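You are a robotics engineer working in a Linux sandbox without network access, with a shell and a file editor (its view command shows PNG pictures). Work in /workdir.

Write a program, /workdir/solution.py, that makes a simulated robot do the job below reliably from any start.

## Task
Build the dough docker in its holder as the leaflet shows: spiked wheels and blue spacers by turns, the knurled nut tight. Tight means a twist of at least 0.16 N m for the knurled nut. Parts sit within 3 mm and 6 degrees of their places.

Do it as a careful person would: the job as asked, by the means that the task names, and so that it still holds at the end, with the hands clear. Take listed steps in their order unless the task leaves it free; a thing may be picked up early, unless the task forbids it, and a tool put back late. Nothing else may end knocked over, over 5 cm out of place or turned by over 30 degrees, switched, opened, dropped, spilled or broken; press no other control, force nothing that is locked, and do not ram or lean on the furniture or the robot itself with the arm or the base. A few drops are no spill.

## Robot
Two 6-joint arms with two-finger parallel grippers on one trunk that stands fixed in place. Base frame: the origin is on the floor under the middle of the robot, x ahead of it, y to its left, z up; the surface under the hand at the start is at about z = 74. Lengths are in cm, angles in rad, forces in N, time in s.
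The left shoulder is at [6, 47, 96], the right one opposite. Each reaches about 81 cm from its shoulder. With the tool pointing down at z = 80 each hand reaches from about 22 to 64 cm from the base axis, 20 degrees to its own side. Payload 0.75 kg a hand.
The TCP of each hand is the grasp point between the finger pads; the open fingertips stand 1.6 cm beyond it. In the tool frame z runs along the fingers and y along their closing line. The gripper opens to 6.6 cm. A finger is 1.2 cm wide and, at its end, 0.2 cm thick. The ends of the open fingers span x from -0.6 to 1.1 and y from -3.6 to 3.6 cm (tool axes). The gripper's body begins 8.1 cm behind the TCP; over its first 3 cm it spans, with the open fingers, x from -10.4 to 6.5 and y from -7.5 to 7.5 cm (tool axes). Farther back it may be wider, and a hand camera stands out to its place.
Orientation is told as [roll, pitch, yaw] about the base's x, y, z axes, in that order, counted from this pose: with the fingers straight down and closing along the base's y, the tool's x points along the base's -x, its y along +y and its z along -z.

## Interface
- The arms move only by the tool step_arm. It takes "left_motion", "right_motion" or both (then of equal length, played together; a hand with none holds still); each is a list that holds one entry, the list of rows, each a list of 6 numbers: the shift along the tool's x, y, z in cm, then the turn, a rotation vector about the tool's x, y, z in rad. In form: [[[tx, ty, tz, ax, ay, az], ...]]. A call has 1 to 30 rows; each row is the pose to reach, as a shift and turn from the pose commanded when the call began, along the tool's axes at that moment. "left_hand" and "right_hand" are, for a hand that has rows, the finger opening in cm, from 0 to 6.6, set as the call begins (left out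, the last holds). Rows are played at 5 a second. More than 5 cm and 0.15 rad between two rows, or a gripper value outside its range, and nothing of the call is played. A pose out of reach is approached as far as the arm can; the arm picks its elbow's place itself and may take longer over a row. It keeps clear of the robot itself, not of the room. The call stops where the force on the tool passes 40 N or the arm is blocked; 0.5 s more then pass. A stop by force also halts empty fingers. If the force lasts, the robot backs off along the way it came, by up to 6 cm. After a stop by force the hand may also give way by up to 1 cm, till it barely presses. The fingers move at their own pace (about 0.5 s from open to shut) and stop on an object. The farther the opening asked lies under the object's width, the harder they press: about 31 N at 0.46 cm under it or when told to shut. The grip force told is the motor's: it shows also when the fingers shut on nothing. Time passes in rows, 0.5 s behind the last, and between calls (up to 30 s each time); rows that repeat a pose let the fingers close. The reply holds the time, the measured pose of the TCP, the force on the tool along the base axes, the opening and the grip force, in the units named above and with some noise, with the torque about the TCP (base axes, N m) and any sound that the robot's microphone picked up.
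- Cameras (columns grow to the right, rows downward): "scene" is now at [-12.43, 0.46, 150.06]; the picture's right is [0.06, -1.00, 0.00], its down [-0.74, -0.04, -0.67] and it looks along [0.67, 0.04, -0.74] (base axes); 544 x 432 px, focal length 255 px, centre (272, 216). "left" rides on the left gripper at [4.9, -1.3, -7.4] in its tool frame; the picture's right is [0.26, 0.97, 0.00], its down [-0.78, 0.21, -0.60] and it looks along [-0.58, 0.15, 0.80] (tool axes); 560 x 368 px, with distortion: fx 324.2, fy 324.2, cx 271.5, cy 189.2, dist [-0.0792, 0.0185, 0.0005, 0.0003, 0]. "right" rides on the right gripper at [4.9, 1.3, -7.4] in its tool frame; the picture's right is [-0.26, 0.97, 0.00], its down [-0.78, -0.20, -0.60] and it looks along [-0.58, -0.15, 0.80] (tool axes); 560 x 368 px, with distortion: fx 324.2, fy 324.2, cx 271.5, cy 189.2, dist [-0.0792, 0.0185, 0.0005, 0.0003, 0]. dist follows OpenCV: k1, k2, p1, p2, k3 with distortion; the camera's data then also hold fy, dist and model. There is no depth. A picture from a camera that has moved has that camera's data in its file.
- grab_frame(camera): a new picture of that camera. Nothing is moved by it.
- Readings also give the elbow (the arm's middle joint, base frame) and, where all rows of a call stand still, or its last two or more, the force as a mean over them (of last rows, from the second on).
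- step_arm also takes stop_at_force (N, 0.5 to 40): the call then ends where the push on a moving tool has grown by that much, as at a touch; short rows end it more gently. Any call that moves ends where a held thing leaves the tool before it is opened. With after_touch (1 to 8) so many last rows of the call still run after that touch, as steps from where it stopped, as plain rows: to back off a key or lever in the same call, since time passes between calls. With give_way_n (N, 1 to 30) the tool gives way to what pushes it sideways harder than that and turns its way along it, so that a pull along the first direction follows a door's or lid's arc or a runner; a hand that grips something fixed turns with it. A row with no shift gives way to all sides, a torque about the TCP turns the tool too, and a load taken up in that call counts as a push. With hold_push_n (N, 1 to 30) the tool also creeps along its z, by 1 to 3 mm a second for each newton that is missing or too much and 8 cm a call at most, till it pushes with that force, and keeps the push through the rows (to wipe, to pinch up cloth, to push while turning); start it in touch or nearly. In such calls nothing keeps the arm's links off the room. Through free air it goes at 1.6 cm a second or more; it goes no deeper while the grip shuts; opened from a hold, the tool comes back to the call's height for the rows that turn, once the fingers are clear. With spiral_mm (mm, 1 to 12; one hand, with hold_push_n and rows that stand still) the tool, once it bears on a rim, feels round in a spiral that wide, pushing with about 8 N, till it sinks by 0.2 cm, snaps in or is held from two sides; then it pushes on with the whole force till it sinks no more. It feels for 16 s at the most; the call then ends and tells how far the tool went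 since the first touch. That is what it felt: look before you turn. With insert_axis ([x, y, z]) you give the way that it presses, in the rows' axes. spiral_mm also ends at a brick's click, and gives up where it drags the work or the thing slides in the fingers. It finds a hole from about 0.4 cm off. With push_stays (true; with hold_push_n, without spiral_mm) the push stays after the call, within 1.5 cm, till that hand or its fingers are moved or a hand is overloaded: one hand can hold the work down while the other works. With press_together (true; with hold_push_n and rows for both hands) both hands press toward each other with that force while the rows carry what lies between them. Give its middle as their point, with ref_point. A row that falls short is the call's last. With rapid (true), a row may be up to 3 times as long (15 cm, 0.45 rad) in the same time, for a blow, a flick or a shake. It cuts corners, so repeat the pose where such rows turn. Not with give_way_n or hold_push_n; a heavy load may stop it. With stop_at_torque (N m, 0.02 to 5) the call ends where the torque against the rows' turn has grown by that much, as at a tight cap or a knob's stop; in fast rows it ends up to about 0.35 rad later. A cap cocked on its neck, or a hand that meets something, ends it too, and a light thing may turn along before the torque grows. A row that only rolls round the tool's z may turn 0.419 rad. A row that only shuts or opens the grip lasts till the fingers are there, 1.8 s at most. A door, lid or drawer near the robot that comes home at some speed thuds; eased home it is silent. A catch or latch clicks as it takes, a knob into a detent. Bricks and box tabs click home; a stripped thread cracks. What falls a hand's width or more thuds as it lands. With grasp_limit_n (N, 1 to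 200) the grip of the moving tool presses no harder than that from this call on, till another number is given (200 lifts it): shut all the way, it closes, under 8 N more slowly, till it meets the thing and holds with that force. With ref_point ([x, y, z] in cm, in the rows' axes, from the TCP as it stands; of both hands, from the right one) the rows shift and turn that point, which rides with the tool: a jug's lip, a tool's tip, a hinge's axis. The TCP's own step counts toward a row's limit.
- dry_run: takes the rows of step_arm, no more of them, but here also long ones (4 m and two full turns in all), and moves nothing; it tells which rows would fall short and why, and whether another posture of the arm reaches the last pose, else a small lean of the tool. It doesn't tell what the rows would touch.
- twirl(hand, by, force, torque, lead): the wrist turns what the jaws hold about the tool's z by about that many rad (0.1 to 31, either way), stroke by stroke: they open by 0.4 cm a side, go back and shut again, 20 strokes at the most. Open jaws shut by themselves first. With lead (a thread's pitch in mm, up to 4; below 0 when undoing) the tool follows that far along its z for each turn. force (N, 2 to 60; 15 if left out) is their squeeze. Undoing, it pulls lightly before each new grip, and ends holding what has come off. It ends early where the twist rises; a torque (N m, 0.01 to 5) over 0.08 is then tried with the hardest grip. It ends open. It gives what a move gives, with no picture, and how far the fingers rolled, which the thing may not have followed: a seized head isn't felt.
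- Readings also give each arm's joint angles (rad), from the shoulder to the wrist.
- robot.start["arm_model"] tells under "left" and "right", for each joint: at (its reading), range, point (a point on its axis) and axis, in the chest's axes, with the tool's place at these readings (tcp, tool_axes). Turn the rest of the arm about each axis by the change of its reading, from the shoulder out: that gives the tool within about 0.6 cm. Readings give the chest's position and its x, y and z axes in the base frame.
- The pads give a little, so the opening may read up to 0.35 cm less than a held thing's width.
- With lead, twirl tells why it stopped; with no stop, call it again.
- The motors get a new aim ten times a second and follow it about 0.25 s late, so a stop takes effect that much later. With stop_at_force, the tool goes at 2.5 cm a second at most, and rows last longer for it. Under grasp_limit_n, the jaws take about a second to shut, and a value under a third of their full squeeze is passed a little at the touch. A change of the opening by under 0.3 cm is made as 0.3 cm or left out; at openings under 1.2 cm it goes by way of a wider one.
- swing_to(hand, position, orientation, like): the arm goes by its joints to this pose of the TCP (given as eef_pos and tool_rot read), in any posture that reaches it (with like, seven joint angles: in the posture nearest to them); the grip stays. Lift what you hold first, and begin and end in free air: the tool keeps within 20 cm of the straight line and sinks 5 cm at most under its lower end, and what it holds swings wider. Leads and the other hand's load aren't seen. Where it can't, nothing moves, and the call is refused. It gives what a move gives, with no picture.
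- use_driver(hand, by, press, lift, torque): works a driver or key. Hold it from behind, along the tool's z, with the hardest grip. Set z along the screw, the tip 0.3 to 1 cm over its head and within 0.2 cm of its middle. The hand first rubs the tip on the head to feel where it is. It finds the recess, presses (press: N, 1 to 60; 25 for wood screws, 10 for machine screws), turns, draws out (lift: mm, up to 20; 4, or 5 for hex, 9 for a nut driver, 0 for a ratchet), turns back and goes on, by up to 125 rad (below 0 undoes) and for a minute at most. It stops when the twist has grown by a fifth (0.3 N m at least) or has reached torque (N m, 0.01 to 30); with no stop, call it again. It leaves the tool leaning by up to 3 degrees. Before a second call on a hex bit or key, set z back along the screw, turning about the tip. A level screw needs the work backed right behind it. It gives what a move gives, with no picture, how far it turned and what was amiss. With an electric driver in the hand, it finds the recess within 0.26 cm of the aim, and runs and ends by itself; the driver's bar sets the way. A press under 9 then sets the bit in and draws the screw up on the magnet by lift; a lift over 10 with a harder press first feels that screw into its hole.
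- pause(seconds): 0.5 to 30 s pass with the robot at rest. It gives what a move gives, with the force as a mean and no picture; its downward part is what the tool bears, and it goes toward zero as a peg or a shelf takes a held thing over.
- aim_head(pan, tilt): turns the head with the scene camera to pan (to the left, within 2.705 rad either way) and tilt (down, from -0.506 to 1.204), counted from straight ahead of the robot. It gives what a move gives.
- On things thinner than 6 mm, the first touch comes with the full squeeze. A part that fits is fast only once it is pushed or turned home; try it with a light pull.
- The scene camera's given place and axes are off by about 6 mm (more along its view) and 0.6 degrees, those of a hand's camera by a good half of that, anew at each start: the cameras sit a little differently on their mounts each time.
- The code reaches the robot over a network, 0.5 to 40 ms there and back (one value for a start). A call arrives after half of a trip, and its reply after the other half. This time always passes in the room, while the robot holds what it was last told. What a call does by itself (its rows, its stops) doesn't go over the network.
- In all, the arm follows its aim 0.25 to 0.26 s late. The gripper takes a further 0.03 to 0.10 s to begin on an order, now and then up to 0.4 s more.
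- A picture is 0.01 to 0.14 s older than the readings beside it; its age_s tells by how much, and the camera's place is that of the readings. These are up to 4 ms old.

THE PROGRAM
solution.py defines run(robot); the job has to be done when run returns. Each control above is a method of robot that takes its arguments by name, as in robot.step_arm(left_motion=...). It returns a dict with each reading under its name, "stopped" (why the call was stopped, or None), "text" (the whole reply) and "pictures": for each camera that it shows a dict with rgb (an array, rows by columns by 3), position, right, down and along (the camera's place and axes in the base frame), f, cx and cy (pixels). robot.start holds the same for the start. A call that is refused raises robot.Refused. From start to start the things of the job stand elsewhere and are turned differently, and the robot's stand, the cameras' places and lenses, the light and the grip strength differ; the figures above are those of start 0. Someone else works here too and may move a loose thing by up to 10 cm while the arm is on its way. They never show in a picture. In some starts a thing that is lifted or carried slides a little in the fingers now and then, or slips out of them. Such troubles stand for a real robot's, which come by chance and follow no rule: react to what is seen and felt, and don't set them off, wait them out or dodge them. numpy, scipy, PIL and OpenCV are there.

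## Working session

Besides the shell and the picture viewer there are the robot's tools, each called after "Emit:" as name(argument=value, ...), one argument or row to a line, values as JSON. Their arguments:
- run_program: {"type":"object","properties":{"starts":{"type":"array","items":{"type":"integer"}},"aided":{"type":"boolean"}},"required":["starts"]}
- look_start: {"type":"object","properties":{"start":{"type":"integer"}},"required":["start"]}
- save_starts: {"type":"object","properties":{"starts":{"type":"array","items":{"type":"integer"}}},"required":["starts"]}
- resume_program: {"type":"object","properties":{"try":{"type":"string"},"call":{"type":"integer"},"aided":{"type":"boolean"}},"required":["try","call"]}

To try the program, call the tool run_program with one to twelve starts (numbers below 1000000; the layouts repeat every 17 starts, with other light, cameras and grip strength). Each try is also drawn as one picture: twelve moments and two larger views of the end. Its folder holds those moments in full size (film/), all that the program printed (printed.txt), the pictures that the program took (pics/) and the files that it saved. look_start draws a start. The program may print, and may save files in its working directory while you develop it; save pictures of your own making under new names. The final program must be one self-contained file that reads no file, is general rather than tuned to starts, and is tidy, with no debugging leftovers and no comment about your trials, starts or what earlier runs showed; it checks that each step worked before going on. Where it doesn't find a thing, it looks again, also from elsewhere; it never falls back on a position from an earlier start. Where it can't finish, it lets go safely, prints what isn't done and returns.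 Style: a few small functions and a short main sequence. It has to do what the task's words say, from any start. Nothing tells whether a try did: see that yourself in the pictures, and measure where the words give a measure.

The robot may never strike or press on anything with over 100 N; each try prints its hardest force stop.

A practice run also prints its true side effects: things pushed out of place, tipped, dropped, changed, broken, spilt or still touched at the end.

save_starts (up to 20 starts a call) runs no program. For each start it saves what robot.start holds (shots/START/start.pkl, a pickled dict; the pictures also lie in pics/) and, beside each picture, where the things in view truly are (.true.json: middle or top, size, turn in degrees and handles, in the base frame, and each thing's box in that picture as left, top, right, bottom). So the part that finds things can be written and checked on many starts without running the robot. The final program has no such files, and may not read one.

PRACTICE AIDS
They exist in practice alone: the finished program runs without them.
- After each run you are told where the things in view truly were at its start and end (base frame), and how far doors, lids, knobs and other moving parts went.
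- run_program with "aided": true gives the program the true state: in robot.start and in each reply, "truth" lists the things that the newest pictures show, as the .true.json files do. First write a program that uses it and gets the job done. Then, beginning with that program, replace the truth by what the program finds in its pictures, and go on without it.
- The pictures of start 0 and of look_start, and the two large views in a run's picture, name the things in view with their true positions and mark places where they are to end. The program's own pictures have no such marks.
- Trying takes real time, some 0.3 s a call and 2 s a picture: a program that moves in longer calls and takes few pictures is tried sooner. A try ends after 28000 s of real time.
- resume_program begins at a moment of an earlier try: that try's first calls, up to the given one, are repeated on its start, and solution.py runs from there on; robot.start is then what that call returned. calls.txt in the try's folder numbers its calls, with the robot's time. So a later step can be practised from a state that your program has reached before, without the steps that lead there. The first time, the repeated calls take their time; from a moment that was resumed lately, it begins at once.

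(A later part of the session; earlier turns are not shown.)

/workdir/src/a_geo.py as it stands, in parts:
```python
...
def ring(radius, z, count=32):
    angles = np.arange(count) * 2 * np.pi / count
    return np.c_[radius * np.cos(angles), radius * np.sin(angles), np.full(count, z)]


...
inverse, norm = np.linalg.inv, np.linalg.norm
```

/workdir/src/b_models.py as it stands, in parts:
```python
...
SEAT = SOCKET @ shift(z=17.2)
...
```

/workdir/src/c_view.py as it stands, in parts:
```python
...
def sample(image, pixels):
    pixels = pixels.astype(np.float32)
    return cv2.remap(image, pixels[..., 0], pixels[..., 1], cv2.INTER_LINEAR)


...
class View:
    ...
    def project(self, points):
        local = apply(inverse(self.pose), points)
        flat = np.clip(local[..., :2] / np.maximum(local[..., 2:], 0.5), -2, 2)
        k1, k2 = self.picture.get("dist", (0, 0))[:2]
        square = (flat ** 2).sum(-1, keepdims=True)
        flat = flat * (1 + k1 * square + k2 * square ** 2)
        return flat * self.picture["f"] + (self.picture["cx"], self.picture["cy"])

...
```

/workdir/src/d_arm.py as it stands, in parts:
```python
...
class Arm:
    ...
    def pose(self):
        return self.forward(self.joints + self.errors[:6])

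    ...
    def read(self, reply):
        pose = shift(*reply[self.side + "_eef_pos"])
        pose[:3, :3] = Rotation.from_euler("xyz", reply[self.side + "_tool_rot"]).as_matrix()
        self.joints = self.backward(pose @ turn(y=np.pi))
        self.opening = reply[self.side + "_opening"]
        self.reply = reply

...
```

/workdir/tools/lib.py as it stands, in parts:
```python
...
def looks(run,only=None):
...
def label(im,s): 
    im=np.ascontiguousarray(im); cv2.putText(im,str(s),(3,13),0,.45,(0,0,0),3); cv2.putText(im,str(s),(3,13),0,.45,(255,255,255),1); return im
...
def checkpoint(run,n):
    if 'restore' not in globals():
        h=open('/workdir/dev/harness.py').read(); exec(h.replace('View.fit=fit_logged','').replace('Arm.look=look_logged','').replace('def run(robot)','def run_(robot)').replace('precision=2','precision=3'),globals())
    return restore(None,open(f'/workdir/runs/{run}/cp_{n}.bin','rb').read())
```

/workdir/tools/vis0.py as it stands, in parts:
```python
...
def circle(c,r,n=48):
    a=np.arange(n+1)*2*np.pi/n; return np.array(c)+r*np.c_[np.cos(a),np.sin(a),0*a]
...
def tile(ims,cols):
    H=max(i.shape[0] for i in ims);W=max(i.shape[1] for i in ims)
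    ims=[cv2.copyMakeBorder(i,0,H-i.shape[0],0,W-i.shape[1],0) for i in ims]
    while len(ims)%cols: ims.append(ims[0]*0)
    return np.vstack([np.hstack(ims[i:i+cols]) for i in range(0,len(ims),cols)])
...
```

```bash
cd /workdir && cat dev/harness.py dev/e4.py dev/e5.py dev/e6.py dev/e7.py tools/lib.py tools/see.py tools/m.py tools/build.py; ls runs; cat runs/020_start7/printed.txt | head -120
```

```text
# ================================================================ development harness
import pickle, io, base64, time, traceback, zlib, sys
np.set_printoptions(precision=2,suppress=True,linewidth=170)
LOG=[]; DEV=dict(n=0,truth=[],clock=0,bench=None)
class Proxy:
    def __init__(s,robot): s.robot=robot; s.start=robot.start; s.Refused=robot.Refused; DEV['truth']=robot.start.get('truth',[])
    def __getattr__(s,name):
        f=getattr(s.robot,name)
        def call(**k):
            r=f(**k); DEV['n']+=1; DEV['clock']=r.get('clock',DEV['clock']); DEV['truth']=r.get('truth',DEV['truth'])
            for p in r.get('pictures',{}).values(): p['n']=DEV['n']; p['cam']=k.get('camera')
            LOG.append(('call',DEV['n'],name,k,{a:b for a,b in r.items() if a!='pictures'}))
            if r.get('stopped') or 'out of reach' in r['text'] or 'sound' in r['text'].lower(): say('  !!',name,r.get('stopped'),[l[:160] for l in r['text'].split('\n') if 'reach' in l or 'sound' in l.lower()])
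            return r
        return call
def say(*a): print(f"[{DEV['n']} {DEV['clock']:.0f}s]",*a)
def true(name,near=None):
    T=[t for t in DEV['truth'] if name in t['name']]
    if near is not None: T.sort(key=lambda t:norm(np.array(t['centre'][:2])-np.array(near)[:2]))
    return T
def brief(t): return t['name'].split()[-1],t['centre'],t['yaw'],t['tilt']
_fit=View.fit
def fit_logged(s,solids,guess,spread,*a,**k):
    f=_fit(s,solids,guess,spread,*a,**k)
    LOG.append(('fit',s.picture.get('n'),s.picture.get('cam'),s.pose.copy(),zlib.compress(s.hidden.tobytes()),[tuple(x) for x in solids],guess,f.pose,f.support,sys._getframe(1).f_code.co_name))
    return f
View.fit=fit_logged
_look=Arm.look
def look_logged(s):
    v=_look(s); LOG.append(('look',v.picture['n'],s.side,s.joints.copy(),s.opening,v.pose.copy(),s.pose,{k:x for k,x in v.picture.items() if k!='rgb'},DEV['truth'])); return v
Arm.look=look_logged
def _shared(): return dict(HOLDER=HOLDER,WHEEL=WHEEL,SPACER=SPACER,NUT=NUT,F0=LYING_FRAMES[0],F1=LYING_FRAMES[1],**({'FRAME':FRAME} if 'FRAME' in globals() else {}))
def freeze(o):
    if isinstance(o,Proxy): return ('@','robot')
    for k,v in _shared().items():
        if o is v: return ('@',k)
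    if isinstance(o,tuple) and hasattr(o,'_fields'): return ('@nt',type(o).__name__,[freeze(x) for x in o])
    if isinstance(o,Arm): return ('@',o.side)
    if isinstance(o,list): return [freeze(x) for x in o]
    return o
def thaw(o,env):
    if isinstance(o,tuple) and len(o) and isinstance(o[0],str) and o[0]=='@': return env[o[1]]
    if isinstance(o,tuple) and len(o) and isinstance(o[0],str) and o[0]=='@nt': return globals()[o[1]](*[thaw(x,env) for x in o[2]])
    if isinstance(o,list): return [thaw(x,env) for x in o]
    return o
def mark(b,label,**extra):
    fz=lambda d:{k:freeze(v) for k,v in d.items() if k!='reply'}
    open(f"cp_{DEV['n']}.bin",'wb').write(zlib.compress(pickle.dumps((DEV['n'],fz(b.__dict__),fz(b.left.__dict__),fz(b.right.__dict__),fz(extra)))))
    say('== mark',label)
def restore(robot,blob):
    n,B,L,R,extra=pickle.loads(zlib.decompress(blob)); DEV['n']=n
    b=Bench.__new__(Bench); env=dict(_shared(),robot=robot,left=Arm.__new__(Arm),right=Arm.__new__(Arm))
    for o,d in ((b,B),(env['left'],L),(env['right'],R)): o.__dict__.update({k:thaw(v,env) for k,v in d.items()})
    b.left.errors=b.state[:12]; b.right.errors=b.state[12:24]
    if robot is not None and 'left_eef_pos' in robot.start:
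        for a in b.arms: a.read(robot.start)
    DEV.update({k:thaw(v,env) for k,v in extra.items()})
    return b
def run(robot):
    robot=Proxy(robot); t=time.time()
    try:
        b=restore(robot,base64.b64decode(CHECKPOINT)) if CHECKPOINT else Bench(robot)
        DEV['bench']=b; experiment(b)
    except Exception: traceback.print_exc(file=sys.stdout)
    say('end; real',round(time.time()-t),'cpu',round(time.process_time()))
    pickle.dump(LOG,open('log.pkl','wb'))
def fr(tag,arm,held=None):
    t=true('frame')[0]; s=''
    if held is not None: F=arm.pose@held; s=(apply(F,(9.1,0,-8)),round(np.degrees(heading(F))),round(np.degrees(np.arccos(F[2,2]))))
    say(tag,brief(t)[1:],'exp',s,arm.opening,arm.reply[arm.side+'_gripper_force'],arm.reply.get(arm.side+'_contact_force'))
def experiment(b):
    thing=[t for t in b.things if t.kind.name=='frame'][0]
    arm,held=pick(b,thing,lambda t:handle_grips(t,b.arms)); held=held@thing.kind.lying; carry_frame(arm,held); fr('picked',arm,held)
    taker=b.other(arm); grips=tip_grips(b,taker); say([c for c,g in grips])
    hold_out(b,arm,held,grips); b.look(arm); fr('out',arm,held)
    frame=arm.pose@held; load=arm.load; arm.load=load[:0]
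    o=b.choose([Option(c,taker,[frame@g@shift(z=-6),frame@g],3.0) for c,g in grips]); arm.load=load
    b.travel(taker,o.poses[0],OPEN); b.look(taker); b.look(arm)
    mark(b,'hover',held=held,grip=inverse(frame)@o.poses[1])
    taker.settle(o.poses[1],0.15); b.look(taker); taker.grip(0); h=inverse(taker.pose)@arm.pose@held; fr('both',taker,h)
    arm.grip(5.5); fr('released',taker,h); arm.slide(arm.pose@shift(z=-6)); arm.load=load[:0]; carry_frame(taker,h); b.look(arm); b.look(taker); fr('back',taker,h)
    b.park(arm); seat=b.holder.pose@SEAT; goal=seat@inverse(h)
    b.travel(taker,lifted(goal,4)); taker.settle(lifted(goal,3.5)); b.look(taker); fr('above',taker,h); say(b.holder.pose[:2,3],brief(true('holder')[0]))
    mark(b,'above',held=h)
    v=b.look_at if 0 else None
    p=(b.holder.pose@SOCKET)[:3,3]+(0,0,5); o=b.choose([x._replace(cost=-x.cost) for x in b.viewpoints(arm,p,24)]); b.travel(arm,o.poses[0],OPEN); b.look(arm)
    for z in (2.5,1.6,1,0.4,-0.4):
        taker.slide(lifted(goal,z),free=False); fr(z,taker,h); print('     lag',(taker.pose-lifted(goal,z))[:3,3]); b.look(arm)
    b.look(taker); taker.grip(3); fr('let go',taker,h); taker.slide(taker.pose@shift(z=-6)); b.look(taker); b.look(arm); fr('end',taker)
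def fr(tag,arm,held=None):
    t=true('frame')[0]; s=''
    if held is not None: F=arm.pose@held; s=(apply(F,(9.1,0,-8)),round(np.degrees(heading(F))),round(np.degrees(np.arccos(F[2,2]))))
    say(tag,brief(t)[1:],'exp',s,arm.opening,arm.reply[arm.side+'_gripper_force'],arm.reply.get(arm.side+'_contact_force'))
def experiment(b):
    h=DEV['held']; taker,arm=b.left,b.right; seat=b.holder.pose@SEAT; goal=seat@inverse(h)
    p=(b.holder.pose@SOCKET)[:3,3]+(0,0,5); o=b.choose([x._replace(cost=3*abs(x.cost-.55)) for x in b.viewpoints(arm,p,24)]); b.travel(arm,o.poses[0],OPEN); b.look(arm)
    for z in (2.5,1.6,1,0.4,-0.4):
        taker.slide(lifted(goal,z),free=False); fr(z,taker,h); print('     lag',(taker.pose-lifted(goal,z))[:3,3]); b.look(arm)
    b.look(taker); taker.grip(3); fr('let go',taker,h); taker.slide(taker.pose@shift(z=-6)); b.look(taker); b.look(arm); fr('end',taker)
    taker.load=taker.load[:0]; b.built.append(None); mark(b,'frame in')
def pr(tag,arm,kind,held):
    p=(arm.pose@held@shift(z=kind.thickness/2))[:3,3]; T=true(kind.name,p)
    say(tag,brief(T[0])[1:] if T else None,'exp',p,arm.opening,arm.reply[arm.side+'_gripper_force'],arm.reply.get(arm.side+'_contact_force'))
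def experiment(b):
    arm=b.left; b.park(b.right); arm.grip(OPEN)
    for kind,lean,dy in ((WHEEL,0,0),(WHEEL,0,.26),(WHEEL,.5,0),(SPACER,0,0),(SPACER,.5,0),(NUT,0,0)):
        thing=min([t for t in b.things if t.kind is kind],key=lambda t:norm(t.pose[:2,3]-(35,20)))
        got=pick(b,thing,lambda t:[o for o in part_grips(b,t._replace(pose=t.pose@turn(z=dy)),[lean],0 if kind is NUT else PAD_X) if o.arm is arm])
        if not got: say('failed',kind.name,lean); continue
        _,held=got; home=arm.pose; pr(f'{kind.name} {lean} {dy}',arm,kind,held); arm.load=np.array([[*held[:3,3],kind.radius]])
        v=b.look(arm); f=v.fit(kind.solids,arm.pose@held,[.3,.3,.3,.05,.05,.1],(16,10,6,3,2)); say(f.support,step_between(arm.pose@held,f.pose))
        o=b.choose(over_axle(b,arm,held),but=[b.built])
        if o and not dy:
            b.travel(arm,o.poses[2]); b.look(arm); pr('beside',arm,kind,held); arm.slide(o.poses[3]); b.look(arm); arm.slide(o.poses[0]); b.look(arm); b.travel(arm,home)
        arm.slide(lifted(home,-4.8),free=False); arm.grip(min(OPEN,2*kind.radius+1.5)); b.things.append(Thing(kind,upright((*(arm.pose@held)[:2,3],TABLE),heading(arm.pose@held)))); arm.load=arm.load[:0]; arm.slide(arm.pose@HOVER)
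    mark(b,'tried')
def pr(tag,arm,kind,held):
    p=(arm.pose@held@shift(z=kind.thickness/2))[:3,3]; T=true(kind.name,p)
    say(tag,brief(T[0])[1:] if T else None,'exp',p,arm.opening,arm.reply.get(arm.side+'_contact_force'),brief(true('frame')[0])[1:])
    return np.array(T[0]['centre'])-p
def experiment(b):
    h=true('holder')[0]; tip=np.r_[np.array(h['centre'][:2])-7.5*np.array([np.cos(np.radians(h['yaw'])),np.sin(np.radians(h['yaw']))]),91.2]; say(tip)
    for k,kind in enumerate(STACK):
        thing=min([t for t in b.things if t.kind is kind],key=lambda t:norm(t.pose[:2,3]-(35,20)))
        arm,held=pick(b,thing,lambda t:part_grips(b,t,[(.45,.45,.2,.2,.6,.6,.3,.45,.45)[k]])); arm.load=np.array([[*held[:3,3],kind.radius]])
        o=b.choose(over_axle(b,arm,held),but=[b.built])
        b.travel(arm,o.poses[0]); b.look(arm); arm.slide(o.poses[1]); b.look(arm); g=lifted(o.poses[2],1); arm.slide(g); arm.settle(g)
        e=pr(f'{k} {kind.name} {arm.side}',arm,kind,held)
        g=shift(*(tip-e-(o.poses[2]@held)[:3,3]))@o.poses[2]; ok=arm.settle(lifted(g,.35),.07,6); b.look(arm); pr(f'  over {ok}',arm,kind,held)
        for z in (-1,-2.5,-min(5,(11.5-1.2*k))):
            arm.slide(lifted(g,z),free=False,pitch=.6); pr(f'  {z} lag {(arm.pose-lifted(g,z))[:3,3]}',arm,kind,held)
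            if (arm.pose-lifted(g,z))[2,3]>.7: return
        arm.grip(min(OPEN,2*kind.radius+1.5)); arm.load=arm.load[:0]; arm.slide(lifted(g,3)); b.built.append(kind)
        say('  left',[brief(t)[1:] for t in true(kind.name,tip)[:k//2+1]]); mark(b,k)
import sys,json,glob,pickle,time; sys.path.insert(0,'/workdir/tools')
exec(''.join(open(f).read() for f in sorted(glob.glob('/workdir/src/[a-y]_*.py'))))
from vis0 import tile
np.set_printoptions(precision=3,suppress=True,linewidth=170)
def load(f):
    pic=json.load(open(f+'.json')); pic['rgb']=cv2.imread(f+'.png')[:,:,::-1].copy(); return View(pic,camera_pose(pic))
def show(v,solids,pose,sc=3,span=2,pad=15,im=None,crop=True):
    if im is None: im=cv2.resize(v.picture['rgb'][:,:,::-1],None,fx=sc,fy=sc,interpolation=cv2.INTER_CUBIC)
    f=v.edges(solids,pose,span)
    if not f: return im
    P,px,n,g=f; u=v.project(P)
    for a,b,k in zip(u,px,g):
        cv2.circle(im,tuple(map(int,np.round(((a+.5)*sc-.5)*16))),12,(0,0,255) if k and norm(a-b)<1.2 else (0,255,255),-1,cv2.LINE_AA,4)
    if not crop: return im
    lo=np.maximum(u.min(0)-pad,0).astype(int)*sc; hi=(u.max(0)+pad).astype(int)*sc
    return im[lo[1]:hi[1],lo[0]:hi[0]]
class Fake:
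    def __init__(s,start): s.start=start
def start(s): return pickle.load(open(f'/workdir/shots/{s}/start.pkl','rb'))
def things(s):
    th={}
    for f in glob.glob(f'/workdir/shots/{s}/pics/*.true.json'):
        for t in json.load(open(f))['things']: th[(t['name'],tuple(t['centre']))]=t
    return list(th.values())
import zlib,os
def log(run): return pickle.load(open(f'/workdir/runs/{run}/log.pkl','rb'))
def looks(run,only=None):
    out={}; L=[e for e in log(run) if e[0]=='look']
    for side in ('left','right'):
        E=[e for e in L if e[2]==side]; F=sorted(glob.glob(f'/workdir/runs/{run}/pics/*_{side}.png'),key=lambda f:int(f.split('/')[-1].split('_')[0]))
        for e,f in zip(E,F[len(F)-len(E):]):
            _,n,side,joints,opening,pose,tcp,pic,truth=e
            if only is not None and n not in only: continue
            v=View(dict(pic,rgb=cv2.imread(f)[:,:,::-1].copy()),pose); v.hide(finger_solids(opening),tcp)
            v.side,v.joints,v.tcp,v.truth,v.opening,v.n,v.file=side,joints,tcp,truth,opening,n,f; out[n]=v
    return dict(sorted(out.items()))
def label(im,s): 
    im=np.ascontiguousarray(im); cv2.putText(im,str(s),(3,13),0,.45,(0,0,0),3); cv2.putText(im,str(s),(3,13),0,.45,(255,255,255),1); return im
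def bundle(views,model,m,msig,poses,spread,spans=(10,6,4,3,2,2),extra=None):
    m0=np.array(m,float); m=m0.copy(); N=len(m); X=np.zeros((len(views),6))
    for span in spans:
        obs=[]
        S=model(m); dS=[model(m+1e-3*e) for e in np.eye(N)]
        C=np.vstack([s.corners for s in S]); dC=np.array([np.vstack([s.corners for s in d])-C for d in dS])/1e-3
        for v,p,x in zip(views,poses,X):
            T=p@moved(x); rows=[]
            for k,s in enumerate(S):
                if s.edge is None: continue
                only=[t if j==k else t._replace(edge=None) for j,t in enumerate(S)]
                f=v.edges(only,T,span)
                if not f: continue
                P,px,n,g=f; P=apply(inverse(T),P[g])
                if not len(P): continue
                # point on segment between two corners
                c=s.corners; off=sum(len(t.corners) for t in S[:k]); loc=apply(inverse(v.pose)@T,c); h=cv2.convexHull((loc[:,:2]/loc[:,2:]*324).astype(np.float32),returnPoints=False)[:,0]; h2=np.roll(h,-1)
                d=c[h2]-c[h]; t=np.clip(((P[:,None]-c[h])*d).sum(2)/((d*d).sum(1)+1e-12),0,1); e=norm(c[h]+t[...,None]*d-P[:,None],axis=2).argmin(1); t=t[np.arange(len(P)),e][:,None]
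                rows.append((P,dC[:,off+h[e]]*(1-t)+dC[:,off+h2[e]]*t,px[g],n[g]))
            obs.append((np.vstack([r[0] for r in rows]),np.concatenate([r[1] for r in rows],1),np.vstack([r[2] for r in rows]),np.vstack([r[3] for r in rows])))
        mm=m.copy()
        def res(z):
            r=[]
            for v,p,x,(P,dP,px,n) in zip(views,poses,z[N:].reshape(-1,6),obs):
                r.append(((v.project(apply(p@moved(x),P+np.tensordot(z[:N]-mm,dP,1)))-px)*n).sum(1))
            return np.concatenate(r)
        z=np.r_[m,X.ravel()]; pr=1/np.r_[msig,np.tile(spread,len(views))]**2; z0=np.r_[m0,X.ravel()*0]
        for it in range(4):
            r=res(z); J=np.array([res(z+1e-5*e)-r for e in np.eye(len(z))])/1e-5; W=J/(1+(r/(span/3))**2)**2
            Cv=inverse(W@J.T+np.diag(pr)); z=z-Cv@(W@r+pr*(z-z0))
        m=z[:N]; X=z[N:].reshape(-1,6); print(span,round(float(np.median(abs(res(z)))),2),m)
    print('sd',np.sqrt(np.diag(Cv))[:N]*.5)
    return m,[p@moved(x) for p,x in zip(poses,X)]
def checkpoint(run,n):
    if 'restore' not in globals():
        h=open('/workdir/dev/harness.py').read(); exec(h.replace('View.fit=fit_logged','').replace('Arm.look=look_logged','').replace('def run(robot)','def run_(robot)').replace('precision=2','precision=3'),globals())
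    return restore(None,open(f'/workdir/runs/{run}/cp_{n}.bin','rb').read())
# see.py run [first last] [caller filter] : best fit per picture and caller
import sys
exec(open('/workdir/tools/lib.py').read())
run=sys.argv[1]; lo,hi=int(sys.argv[2]),int(sys.argv[3]); who=sys.argv[4].split(',') if len(sys.argv)>4 and sys.argv[4] else None; sc=float(sys.argv[5]) if len(sys.argv)>5 else 1; cols=int(sys.argv[6]) if len(sys.argv)>6 else 3
L=log(run); V=looks(run,range(lo,hi+1)); ims=[]
for n,v in V.items():
    im=cv2.resize(v.picture['rgb'][:,:,::-1],None,fx=sc,fy=sc,interpolation=cv2.INTER_CUBIC); best={}
    for e in L:
        if e[0]=='fit' and e[1]==n and (who is None or e[9] in who):
            key=(e[9],len(e[5]),tuple(np.round(e[7][:2,3]/6)) if e[9]=='note' else 0)
            if key not in best or e[8]>=best[key][8]: best[key]=e
    txt=[]
    for key,e in best.items():
        v.pose=e[3]; v.hidden=np.frombuffer(zlib.decompress(e[4]),np.uint8).reshape(v.hidden.shape)
        if key[0]!='note' or e[8]>.3: show(v,[Solid(*s) for s in e[5]],e[7],sc,im=im,crop=False)
        if key[0]!='note': txt.append(f'{key[0][:9]} {e[8]:.2f}')
    ims.append(label(im[::-1,::-1],f'{n} {v.side} '+' '.join(txt)))
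cv2.imwrite('/workdir/v/a.png',tile(ims,cols))
import sys,cv2,numpy as np
# usage: m.py out cols scale rot files...
out,cols,sc,rot=sys.argv[1],int(sys.argv[2]),float(sys.argv[3]),int(sys.argv[4])
ims=[]
for f in sys.argv[5:]:
    im=cv2.imread(f)
    if rot: im=im[::-1,::-1].copy()
    im=cv2.resize(im,None,fx=sc,fy=sc,interpolation=cv2.INTER_CUBIC if sc>=1 else cv2.INTER_AREA)
    cv2.putText(im,f.split('/')[-1][:-4],(5,16),0,.5,(0,0,255),1)
    ims.append(im)
H=max(i.shape[0] for i in ims);W=max(i.shape[1] for i in ims)
ims=[cv2.copyMakeBorder(i,0,H-i.shape[0],0,W-i.shape[1],0) for i in ims]
while len(ims)%cols: ims.append(ims[0]*0)
cv2.imwrite(out,np.vstack([np.hstack(ims[i:i+cols]) for i in range(0,len(ims),cols)]))
import sys,glob,base64
src=''.join(open(f).read() for f in sorted(glob.glob('/workdir/src/[a-y]_*.py')))
if len(sys.argv)>1:
    cp=base64.b64encode(open(sys.argv[2],'rb').read()).decode() if len(sys.argv)>2 else ''
    src+=open('/workdir/dev/harness.py').read()+f'\nCHECKPOINT={cp!r}\n'+open(f'/workdir/dev/{sys.argv[1]}.py').read()
compile(src,'solution.py','exec'); open('/workdir/solution.py','w').write(src); print('built',len(src.split('\n')),'lines')
002_start1
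003_start1
004_start1
005_start1
006_start1
007_start1
008_start1
009_start2
010_start13
010_start2
011_start13
011_start2
012_start2
012_start5
012_start9
013_start2
013_start5
013_start7
013_start8
014_start7
015_start7
016_start7
017_start7
018_start7
019_start7
020_start7
[150 0s] [44.82  6.58 91.2 ]
[161 235s] 0 wheel left ([45.0, 6.7, 92.9], 0.0, 1) exp [44.76  7.03 92.85] 5.36 [-3.0, 2.7, 0.0] ([44.1, -2.3, 83.2], -94.0, 0)
[168 241s]   over False ([44.8, 6.6, 92.2], 0.0, 0) exp [44.58  6.97 92.16] 5.36 [-0.9, 1.4, -1.1] ([44.1, -2.3, 83.2], -94.0, 0)
[169 242s]   -1 lag [ 0.19 -0.    0.19] ([45.0, 6.6, 91.1], 0.0, 1) exp [44.78  6.9  91.05] 5.36 [0.2, -1.3, 2.3] ([44.1, -2.3, 83.2], -94.0, 0)
[170 244s]   -2.5 lag [0.14 0.02 0.18] ([44.9, 6.6, 89.6], 0.0, 1) exp [44.73  6.92 89.53] 5.36 [-0.6, 0.2, -0.1] ([44.1, -2.3, 83.2], -94.0, 0)
[171 246s]   -5 lag [ 0.21 -0.08  0.25] ([45.0, 6.5, 87.2], 0.0, 1) exp [44.79  6.83 87.11] 5.36 [-0.6, 1.1, 1.3] ([44.2, -2.4, 83.2], -95.0, 1)
[173 249s]   left [([44.8, 6.5, 79.3], 0.0, 0)]
[173 249s] == mark 0
[188 271s] 1 spacer left ([45.1, 6.6, 93.4], -92.0, 0) exp [44.73  6.92 92.73] 1.8 [3.3, -3.0, 0.2] ([44.1, -2.4, 83.2], -94.0, 0)
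[193 275s]   over True ([44.9, 6.5, 92.0], -91.0, 0) exp [44.47  6.92 91.36] 1.8 [4.0, -3.5, 0.0] ([44.1, -2.4, 83.2], -94.0, 0)
[194 276s]   -1 lag [-0.08  0.    0.35] ([44.8, 6.5, 91.0], -92.0, 0) exp [44.38  6.89 90.38] 1.8 [-0.3, -0.4, 1.4] ([44.1, -2.4, 83.2], -94.0, 0)
[195 278s]   -2.5 lag [-0.03  0.01  0.45] ([44.8, 6.5, 89.6], -91.0, 0) exp [44.43  6.9  88.98] 1.8 [0.8, -0.5, 2.2] ([44.1, -2.4, 83.2], -94.0, 0)
[196 280s]   -5 lag [-0.08 -0.01  0.42] ([44.8, 6.5, 87.1], -91.0, 0) exp [44.38  6.88 86.45] 1.8 [0.6, -0.1, 1.8] ([44.1, -2.4, 83.2], -94.0, 0)
[198 283s]   left [([44.8, 6.5, 80.5], -91.0, 0)]
[198 283s] == mark 1
[213 301s] 2 wheel left ([44.8, 6.5, 79.3], 0.0, 0) exp [44.88  7.09 93.09] 5.36 [-2.0, 1.7, -1.8] ([44.1, -2.4, 83.2], -94.0, 0)
[220 308s]   over False ([45.5, 7.0, 105.8], 120.0, 1) exp [ 44.9    7.28 105.71] 5.36 [4.7, -4.6, 2.2] ([44.1, -2.4, 83.2], -94.0, 0)
[221 310s]   -1 lag [-0.06 -0.13 -0.09] ([44.8, 6.5, 79.3], 0.0, 0) exp [ 44.84   7.05 104.6 ] 5.36 [4.6, -4.7, 1.9] ([44.1, -2.4, 83.2], -94.0, 0)
[222 311s]   -2.5 lag [-0.05 -0.16  0.03] ([44.8, 6.5, 79.3], 0.0, 0) exp [ 44.85   7.02 103.22] 5.36 [6.1, -4.8, 2.1] ([44.1, -2.4, 83.2], -94.0, 0)
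[223 313s]   -5 lag [-0.15 -0.1  -0.08] ([44.8, 6.5, 79.3], 0.0, 0) exp [ 44.76   7.07 100.61] 5.36 [5.2, -5.6, 1.2] ([44.1, -2.4, 83.2], -94.0, 0)
[225 316s]   left [([44.8, 6.5, 79.3], 0.0, 0), ([44.8, 6.5, 80.5], -91.0, 0)]
[225 316s] == mark 2
[240 336s] 3 spacer left ([44.8, 6.6, 93.1], 125.0, 0) exp [44.76  7.14 92.55] 1.79 [0.9, -1.2, -1.8] ([44.1, -2.4, 83.2], -94.0, 0)
[247 341s]   over False ([44.8, 6.6, 92.2], 125.0, 0) exp [44.82  7.09 91.57] 1.79 [4.1, -4.3, 0.4] ([44.1, -2.4, 83.2], -94.0, 0)
[248 343s]   -1 lag [ 0.09 -0.04  0.4 ] ([44.9, 6.5, 91.1], 125.0, 1) exp [44.88  7.07 90.55] 1.79 [-0.8, -0.7, 1.4] ([44.1, -2.4, 83.2], -94.0, 0)
[249 344s]   -2.5 lag [ 0.08 -0.05  0.41] ([44.9, 6.5, 89.6], 126.0, 1) exp [44.87  7.07 89.06] 1.79 [0.7, 0.3, 0.8] ([44.1, -2.4, 83.2], -94.0, 0)
[250 346s]   -5 lag [ 0.15 -0.11  0.48] ([44.9, 6.5, 80.5], -92.0, 1) exp [44.95  7.   86.64] 1.79 [0.2, -0.3, 2.0] ([44.2, -2.4, 83.2], -95.0, 1)
[252 350s]   left [([44.8, 6.5, 81.5], 126.0, 0), ([44.8, 6.5, 80.5], -91.0, 0)]
[252 350s] == mark 3
[264 367s] 4 wheel left ([45.0, 6.6, 93.0], -135.0, 1) exp [44.82  7.07 92.9 ] 5.37 [-2.8, 3.1, 0.6] ([44.1, -2.4, 83.2], -94.0, 0)
[267 369s]   over True ([44.8, 6.6, 92.3], -135.0, 1) exp [44.65  7.01 92.14] 5.37 [2.2, -1.6, -0.7] ([44.1, -2.4, 83.2], -94.0, 0)
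[268 371s]   -1 lag [-0.05 -0.04 -0.  ] ([44.8, 6.6, 90.9], -135.0, 1) exp [44.59  7.02 90.79] 5.37 [0.1, 0.2, 1.1] ([44.1, -2.4, 83.2], -94.0, 0)
[269 372s]   -2.5 lag [-0.06 -0.05  0.01] ([44.8, 6.6, 79.3], 0.0, 0) exp [44.58  7.01 89.31] 5.37 [0.6, -0.2, 1.7] ([44.1, -2.4, 83.2], -94.0, 0)
[270 374s]   -5 lag [-0.08 -0.02  0.06] ([44.8, 6.6, 79.3], 0.0, 0) exp [44.56  7.04 86.86] 5.37 [0.5, -0.2, 1.4] ([44.1, -2.4, 83.2], -94.0, 0)
[272 377s]   left [([44.8, 6.6, 79.3], 0.0, 0), ([44.8, 6.6, 81.5], 125.0, 0), ([44.8, 6.6, 82.7], -135.0, 0)]
[272 377s] == mark 4
[284 394s] 5 spacer left ([45.0, 6.7, 92.8], -141.0, 0) exp [44.84  7.08 92.66] 1.89 [-2.5, 1.0, -0.5] ([44.1, -2.4, 83.2], -94.0, 0)
[291 400s]   over False ([44.8, 6.6, 81.5], 125.0, 0) exp [44.62  6.92 91.96] 1.89 [1.3, -0.7, -0.8] ([44.1, -2.4, 83.2], -94.0, 0)
[292 401s]   -1 lag [ 0.02 -0.07  0.3 ] ([44.8, 6.6, 81.5], 125.0, 0) exp [44.68  6.88 90.86] 1.89 [-0.5, 0.0, 0.4] ([44.1, -2.4, 83.2], -94.0, 0)
[293 402s]   -2.5 lag [-0.   -0.06  0.27] ([44.8, 6.6, 81.5], 125.0, 0) exp [44.66  6.9  89.34] 1.89 [0.8, 0.1, 1.5] ([44.1, -2.4, 83.2], -94.0, 0)
[294 404s]   -5 lag [ 0.1  -0.13  0.36] ([44.9, 6.5, 81.5], 125.0, 0) exp [44.76  6.83 86.93] 1.89 [0.5, -0.1, -0.1] ([44.1, -2.5, 83.2], -94.0, 0)
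[296 408s]   left [([44.8, 6.5, 81.5], 125.0, 0), ([44.8, 6.5, 80.5], -92.0, 0), ([44.8, 6.5, 83.9], -141.0, 0)]
[296 408s] == mark 5
[310 425s] 6 wheel left ([44.8, 6.5, 79.3], 0.0, 0) exp [44.8   6.99 92.94] 5.36 [4.5, -3.5, 0.8] ([44.1, -2.4, 83.2], -94.0, 0)
[313 429s]   over True ([44.8, 6.5, 79.3], 0.0, 0) exp [ 44.82   7.04 105.84] 5.36 [3.2, -2.3, 1.5] ([44.1, -2.4, 83.2], -94.0, 0)
[314 430s]   -1 lag [-0.06 -0.04 -0.28] ([44.8, 6.5, 79.3], 0.0, 0) exp [ 44.76   7.04 104.26] 5.36 [3.9, -4.2, 1.8] ([44.1, -2.4, 83.2], -94.0, 0)
[315 431s]   -2.5 lag [-0.04 -0.04 -0.23] ([44.8, 6.5, 79.3], 0.0, 0) exp [ 44.78   7.04 102.81] 5.36 [4.3, -5.2, 1.9] ([44.1, -2.4, 83.2], -94.0, 0)
[316 433s]   -4.300000000000001 lag [-0.01 -0.03 -0.2 ] ([44.8, 6.5, 79.3], 0.0, 0) exp [ 44.81   7.04 101.04] 5.36 [4.5, -2.9, 0.8] ([44.1, -2.4, 83.2], -94.0, 0)
[318 436s]   left [([44.8, 6.5, 79.3], 0.0, 0), ([44.8, 6.5, 81.5], 125.0, 0), ([44.8, 6.5, 82.7], -135.0, 0), ([44.8, 6.5, 80.5], -92.0, 0)]
[318 436s] == mark 6
[332 455s] 7 spacer left ([44.8, 6.5, 81.5], 125.0, 0) exp [44.75  7.03 92.75] 1.85 [2.1, -2.1, -0.5] ([44.1, -2.4, 83.2], -94.0, 0)
[338 461s]   over True ([44.8, 6.7, 103.5], -154.0, 0) exp [ 44.81   7.16 103.31] 1.85 [-3.4, 1.8, -0.2] ([44.1, -2.4, 83.2], -94.0, 0)
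[339 462s]   -1 lag [ 0.09 -0.02  0.4 ] ([44.9, 6.6, 102.5], -154.0, 0) exp [ 44.88   7.1  102.34] 1.85 [1.4, -1.0, 1.6] ([44.1, -2.4, 83.2], -94.0, 0)
[340 464s]   -2.5 lag [0.09 0.04 0.39] ([44.9, 6.6, 101.0], -154.0, 0) exp [ 44.87   7.15 100.84] 1.85 [0.9, -1.3, 2.3] ([44.1, -2.4, 83.2], -94.0, 0)
[341 465s]   -3.0999999999999996 lag [0.08 0.07 0.21] ([44.9, 6.7, 100.2], -154.0, 0) exp [ 44.86   7.19 100.05] 1.85 [0.2, -0.8, 1.4] ([44.1, -2.4, 83.2], -94.0, 0)
[343 468s]   left [([44.8, 6.5, 81.5], 126.0, 0), ([44.8, 6.5, 80.5], -91.0, 0), ([44.8, 6.5, 84.9], -133.0, 0)]
[343 468s] == mark 7
[356 485s] 8 wheel left ([44.8, 6.5, 79.3], 0.0, 0) exp [44.81  6.98 92.88] 5.37 [3.1, -3.1, -0.2] ([44.1, -2.5, 83.2], -94.0, 0)
[363 492s]   over False ([45.0, 6.6, 106.1], 120.0, 1) exp [ 44.92   7.   105.92] 5.37 [2.9, -2.5, 1.1] ([44.1, -2.5, 83.2], -94.0, 0)
[364 494s]   -1 lag [-0.02  0.03 -0.04] ([44.9, 6.7, 104.6], 120.0, 1) exp [ 44.81   7.1  104.44] 5.37 [4.4, -3.1, 1.3] ([44.1, -2.5, 83.2], -94.0, 0)
[365 495s]   -2.5 lag [-0.03  0.07 -0.01] ([44.9, 6.7, 103.1], 120.0, 1) exp [ 44.8    7.14 102.98] 5.37 [4.1, -4.0, 0.7] ([44.1, -2.5, 83.2], -94.0, 0)
[366 496s]   -1.9000000000000004 lag [-0.13  0.1  -0.01] ([44.8, 6.8, 103.7], 120.0, 1) exp [ 44.7    7.17 103.57] 5.37 [-2.5, 2.3, -1.1] ([44.1, -2.5, 83.2], -94.0, 0)
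[368 499s]   left [([44.8, 6.5, 79.3], 0.0, 0), ([44.8, 6.5, 81.5], 126.0, 0), ([44.8, 6.5, 82.7], -135.0, 0), ([44.8, 6.5, 80.5], -92.0, 0), ([49.4, 8.6, 75.9], -79.0, 0)]
[368 499s] == mark 8
[368 499s] end; real 555 cpu 4
```

```bash
cd /workdir && cat > tools/t1.py <<'E'
exec(open('/workdir/tools/lib.py').read())
V=looks('020_start7')
print([(n,round(v.opening,1)) for n,v in V.items()])
ns=[n for n,v in V.items() if v.opening<6 and n<300][:12]
cv2.imwrite('v/a.png',tile([label(V[n].picture['rgb'][::-1,::-1,::-1],n) for n in ns],3))
E
python3 tools/t1.py
```

```text
[(152, 6.6), (158, 5.4), (160, 5.4), (168, 5.4), (175, 6.6), (181, 1.8), (183, 1.8), (193, 1.8), (200, 6.6), (206, 5.4), (208, 5.4), (220, 5.4), (227, 6.6), (233, 1.8), (235, 1.8), (247, 1.8), (254, 6.6), (260, 5.4), (262, 5.4), (267, 5.4), (274, 6.6), (280, 1.9), (282, 1.9), (291, 1.9), (298, 6.6), (304, 5.4), (306, 5.4), (313, 5.4), (320, 6.6), (326, 1.9), (328, 1.9), (338, 1.9), (345, 6.6), (351, 5.4), (353, 5.4), (363, 5.4)]
```

View /workdir/v/a.png

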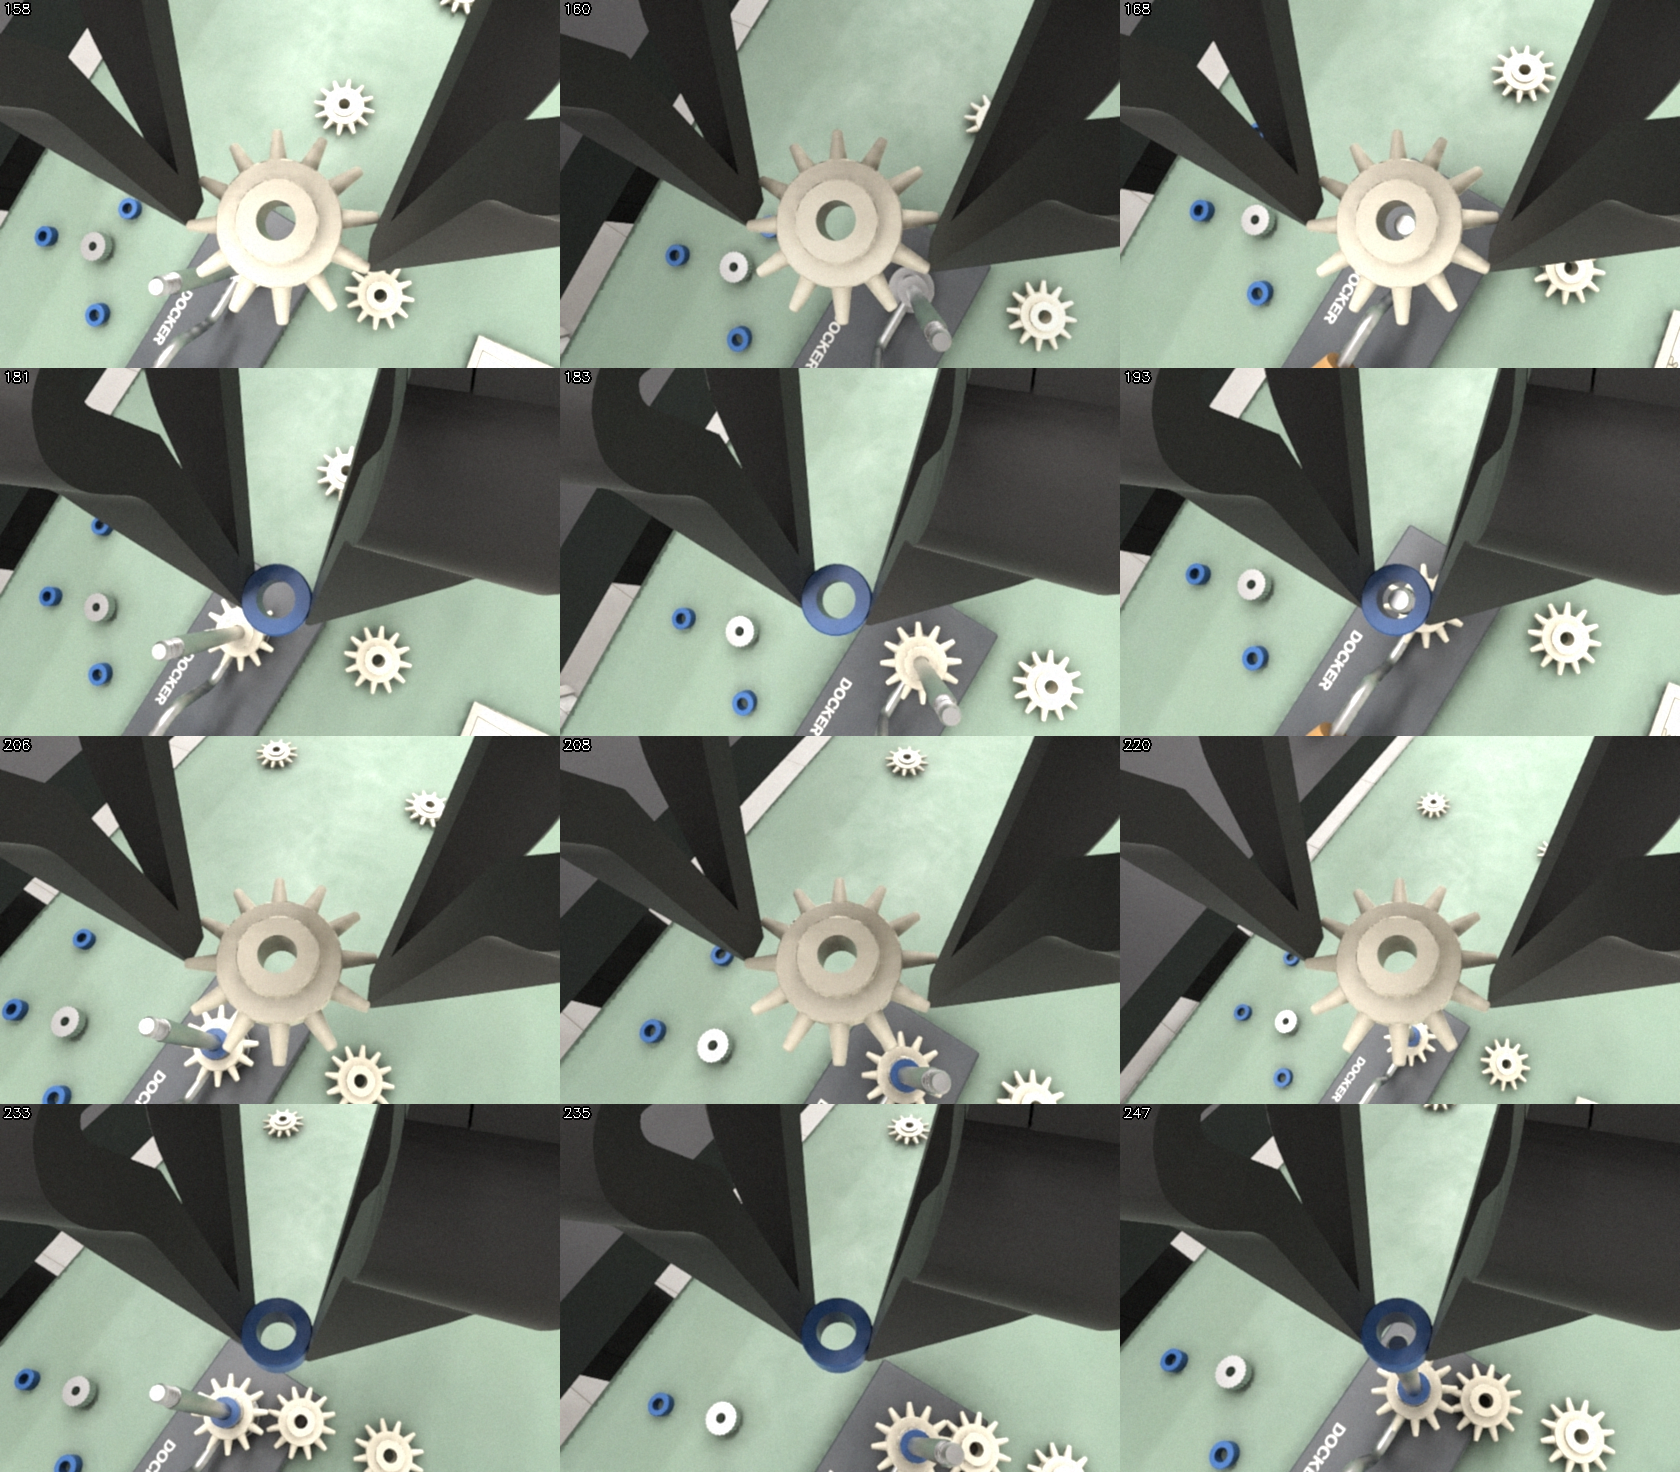

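```bash
cd /workdir && cat > tools/t1.py <<'E'
exec(open('/workdir/tools/lib.py').read())
V=looks('020_start7'); b=checkpoint('020_start7',173); tip=b.holder.pose@SEAT
ns=[158,160,181,183,206,208,233,235,260,262,280,282,304,306,326,328,351,353]
ims=[]
for n in ns:
    v=V[n]; u=v.project(tip[:3,3]).astype(int)
    im=cv2.copyMakeBorder(v.picture['rgb'][:,:,::-1],60,60,60,60,0)[u[1]+20:u[1]+100,u[0]+20:u[0]+100]
    ims.append(label(cv2.resize(im,None,fx=3.5,fy=3.5,interpolation=cv2.INTER_CUBIC)[::-1,::-1],n))
cv2.imwrite('v/a.png',tile(ims,6))
E
python3 tools/t1.py
```

```text
(no output)
```

View /workdir/v/a.png

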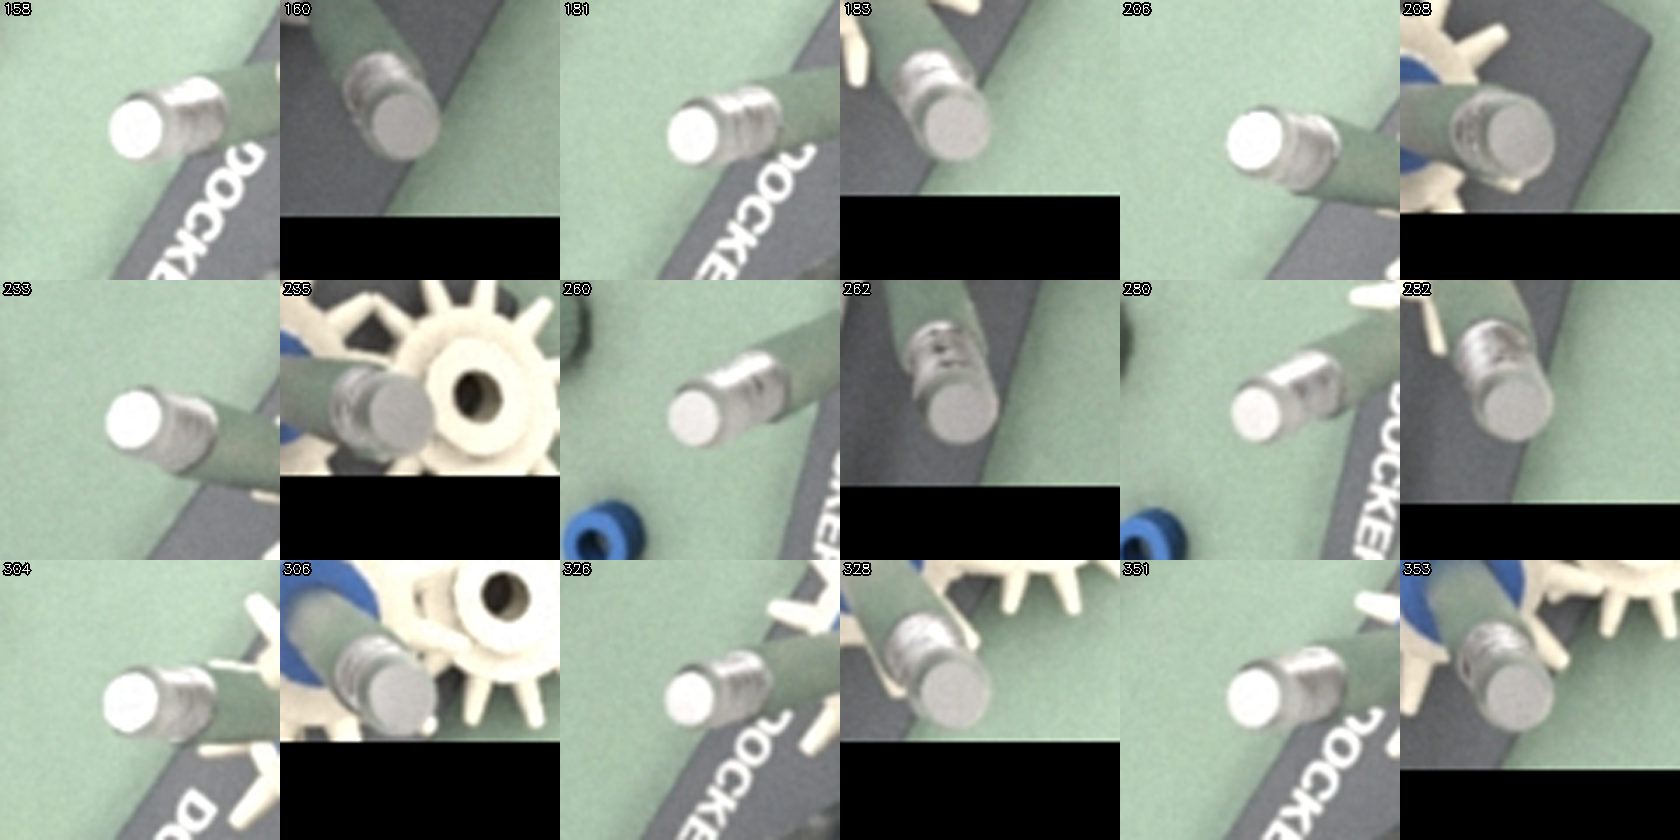

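```bash
cd /workdir && cat > tools/t2.py <<'E'
exec(open('/workdir/tools/lib.py').read())
def find_tip(view, tip, reach=1.3):
    offsets = np.moveaxis(np.mgrid[-reach:reach:0.025, -reach:reach:0.025, :1], 0, 3)[:, :, 0]
    def colours(points):
        return np.array([sample(view.colour, view.project(tip + offsets + point)) for point in points])
    face, rim = colours(ring(0.2, 0, 16)), colours(ring(0.37, -0.05, 16))
    edge = np.clip(((rim - face) * (-8, 30, 0)).max(-1), 0, 1).mean(0)
    spots = np.r_[face, colours(ring(0.08, 0, 4))]
    uneven = spots[..., 0].std(0)
    tint = np.maximum(abs(spots.mean(0)[..., 1:]) - (0.03, 0.1), 0).sum(-1)
    score = edge - 6 * uneven - 6 * tint
    return score, offsets
def meet(rays):
    across = [np.eye(3) - np.outer(way, way) / (way @ way) for _, way in rays]
    p = np.linalg.solve(sum(across), sum(a @ o for a, (o, _) in zip(across, rays)))
    return p, max(norm(a @ (p - o)) for a, (o, _) in zip(across, rays))
V=looks('020_start7'); b=checkpoint('020_start7',173); tip=(b.holder.pose@SEAT)[:3,3]
ns=[158,160,181,183,206,208,233,235,260,262,280,282,304,306,326,328,351,353]
ims=[]; rays=[]
for n in ns:
    v=V[n]; t=time.time(); s,o=find_tip(v,tip); i=np.unravel_index(s.argmax(),s.shape); p=tip+o[i]
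    s2=s.copy(); s2[norm(o-o[i],axis=2)<.25]=-1
    rays.append((v.pose[:3,3],p-v.pose[:3,3])); print(n,round(s.max(),2),round(s2.max(),2),o[i],round(time.time()-t,2),*(meet(rays[-2:]) if len(rays)%2==0 else ()))
    u=v.project(tip).astype(int)
    im=cv2.resize(v.picture['rgb'][:,:,::-1],None,fx=3.5,fy=3.5,interpolation=cv2.INTER_CUBIC)
    for a in v.project(p+ring(.3,0,24)): cv2.circle(im,tuple(map(int,np.round(((a+.5)*3.5-.5)*16))),12,(0,0,255),-1,cv2.LINE_AA,4)
    im=cv2.copyMakeBorder(im,210,210,210,210,0)[int((u[1]+20)*3.5):int((u[1]+20)*3.5)+280,int((u[0]+20)*3.5):int((u[0]+20)*3.5)+280]
    ims.append(label(im[::-1,::-1],n))
cv2.imwrite('v/a.png',tile(ims,6))
print(tip)
E
python3 tools/t2.py
```

```text
158 0.99 0.38 [-0.05   0.075  0.   ] 0.03
160 0.91 0.57 [-0.175  0.     0.   ] 0.03 [44.677  7.003 91.004] 0.01825781370926678
181 0.98 0.4 [-0.05  -0.025  0.   ] 0.03
183 0.95 0.63 [-0.15  -0.025  0.   ] 0.03 [44.7    6.957 91.068] 0.013089963563310329
206 0.99 0.44 [ 0.    -0.025  0.   ] 0.03
208 0.82 0.61 [-0.15  -0.125  0.   ] 0.02 [44.7    6.935 90.954] 0.025437313363228745
233 0.99 0.45 [ 0.   -0.05  0.  ] 0.03
235 0.75 0.56 [-0.075 -0.1    0.   ] 0.03 [44.755  6.94  91.083] 0.014156910366697171
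260 0.96 0.29 [-0.025  0.     0.   ] 0.02
262 0.91 0.64 [-0.2  0.   0. ] 0.02 [44.658  6.923 90.97 ] 0.001824838526943327
280 0.96 0.32 [0.    0.025 0.   ] 0.02
282 0.89 0.72 [-0.175  0.     0.   ] 0.02 [44.689  6.94  90.97 ] 0.011718515298967364
304 0.99 0.57 [-0.025 -0.05   0.   ] 0.02
306 0.84 0.53 [-0.05 -0.1   0.  ] 0.03 [44.763  6.936 91.148] 0.021001613849001618
326 0.95 0.33 [-0.05 -0.05  0.  ] 0.03
328 0.96 0.48 [-0.125 -0.1    0.   ] 0.03 [44.715  6.913 91.086] 0.014905987094838064
351 0.98 0.34 [-0.025 -0.025  0.   ] 0.03
353 0.94 0.52 [-0.175 -0.1    0.   ] 0.03 [44.688  6.892 90.969] 0.01499582491384288
[44.806  7.019 91.2  ]
```

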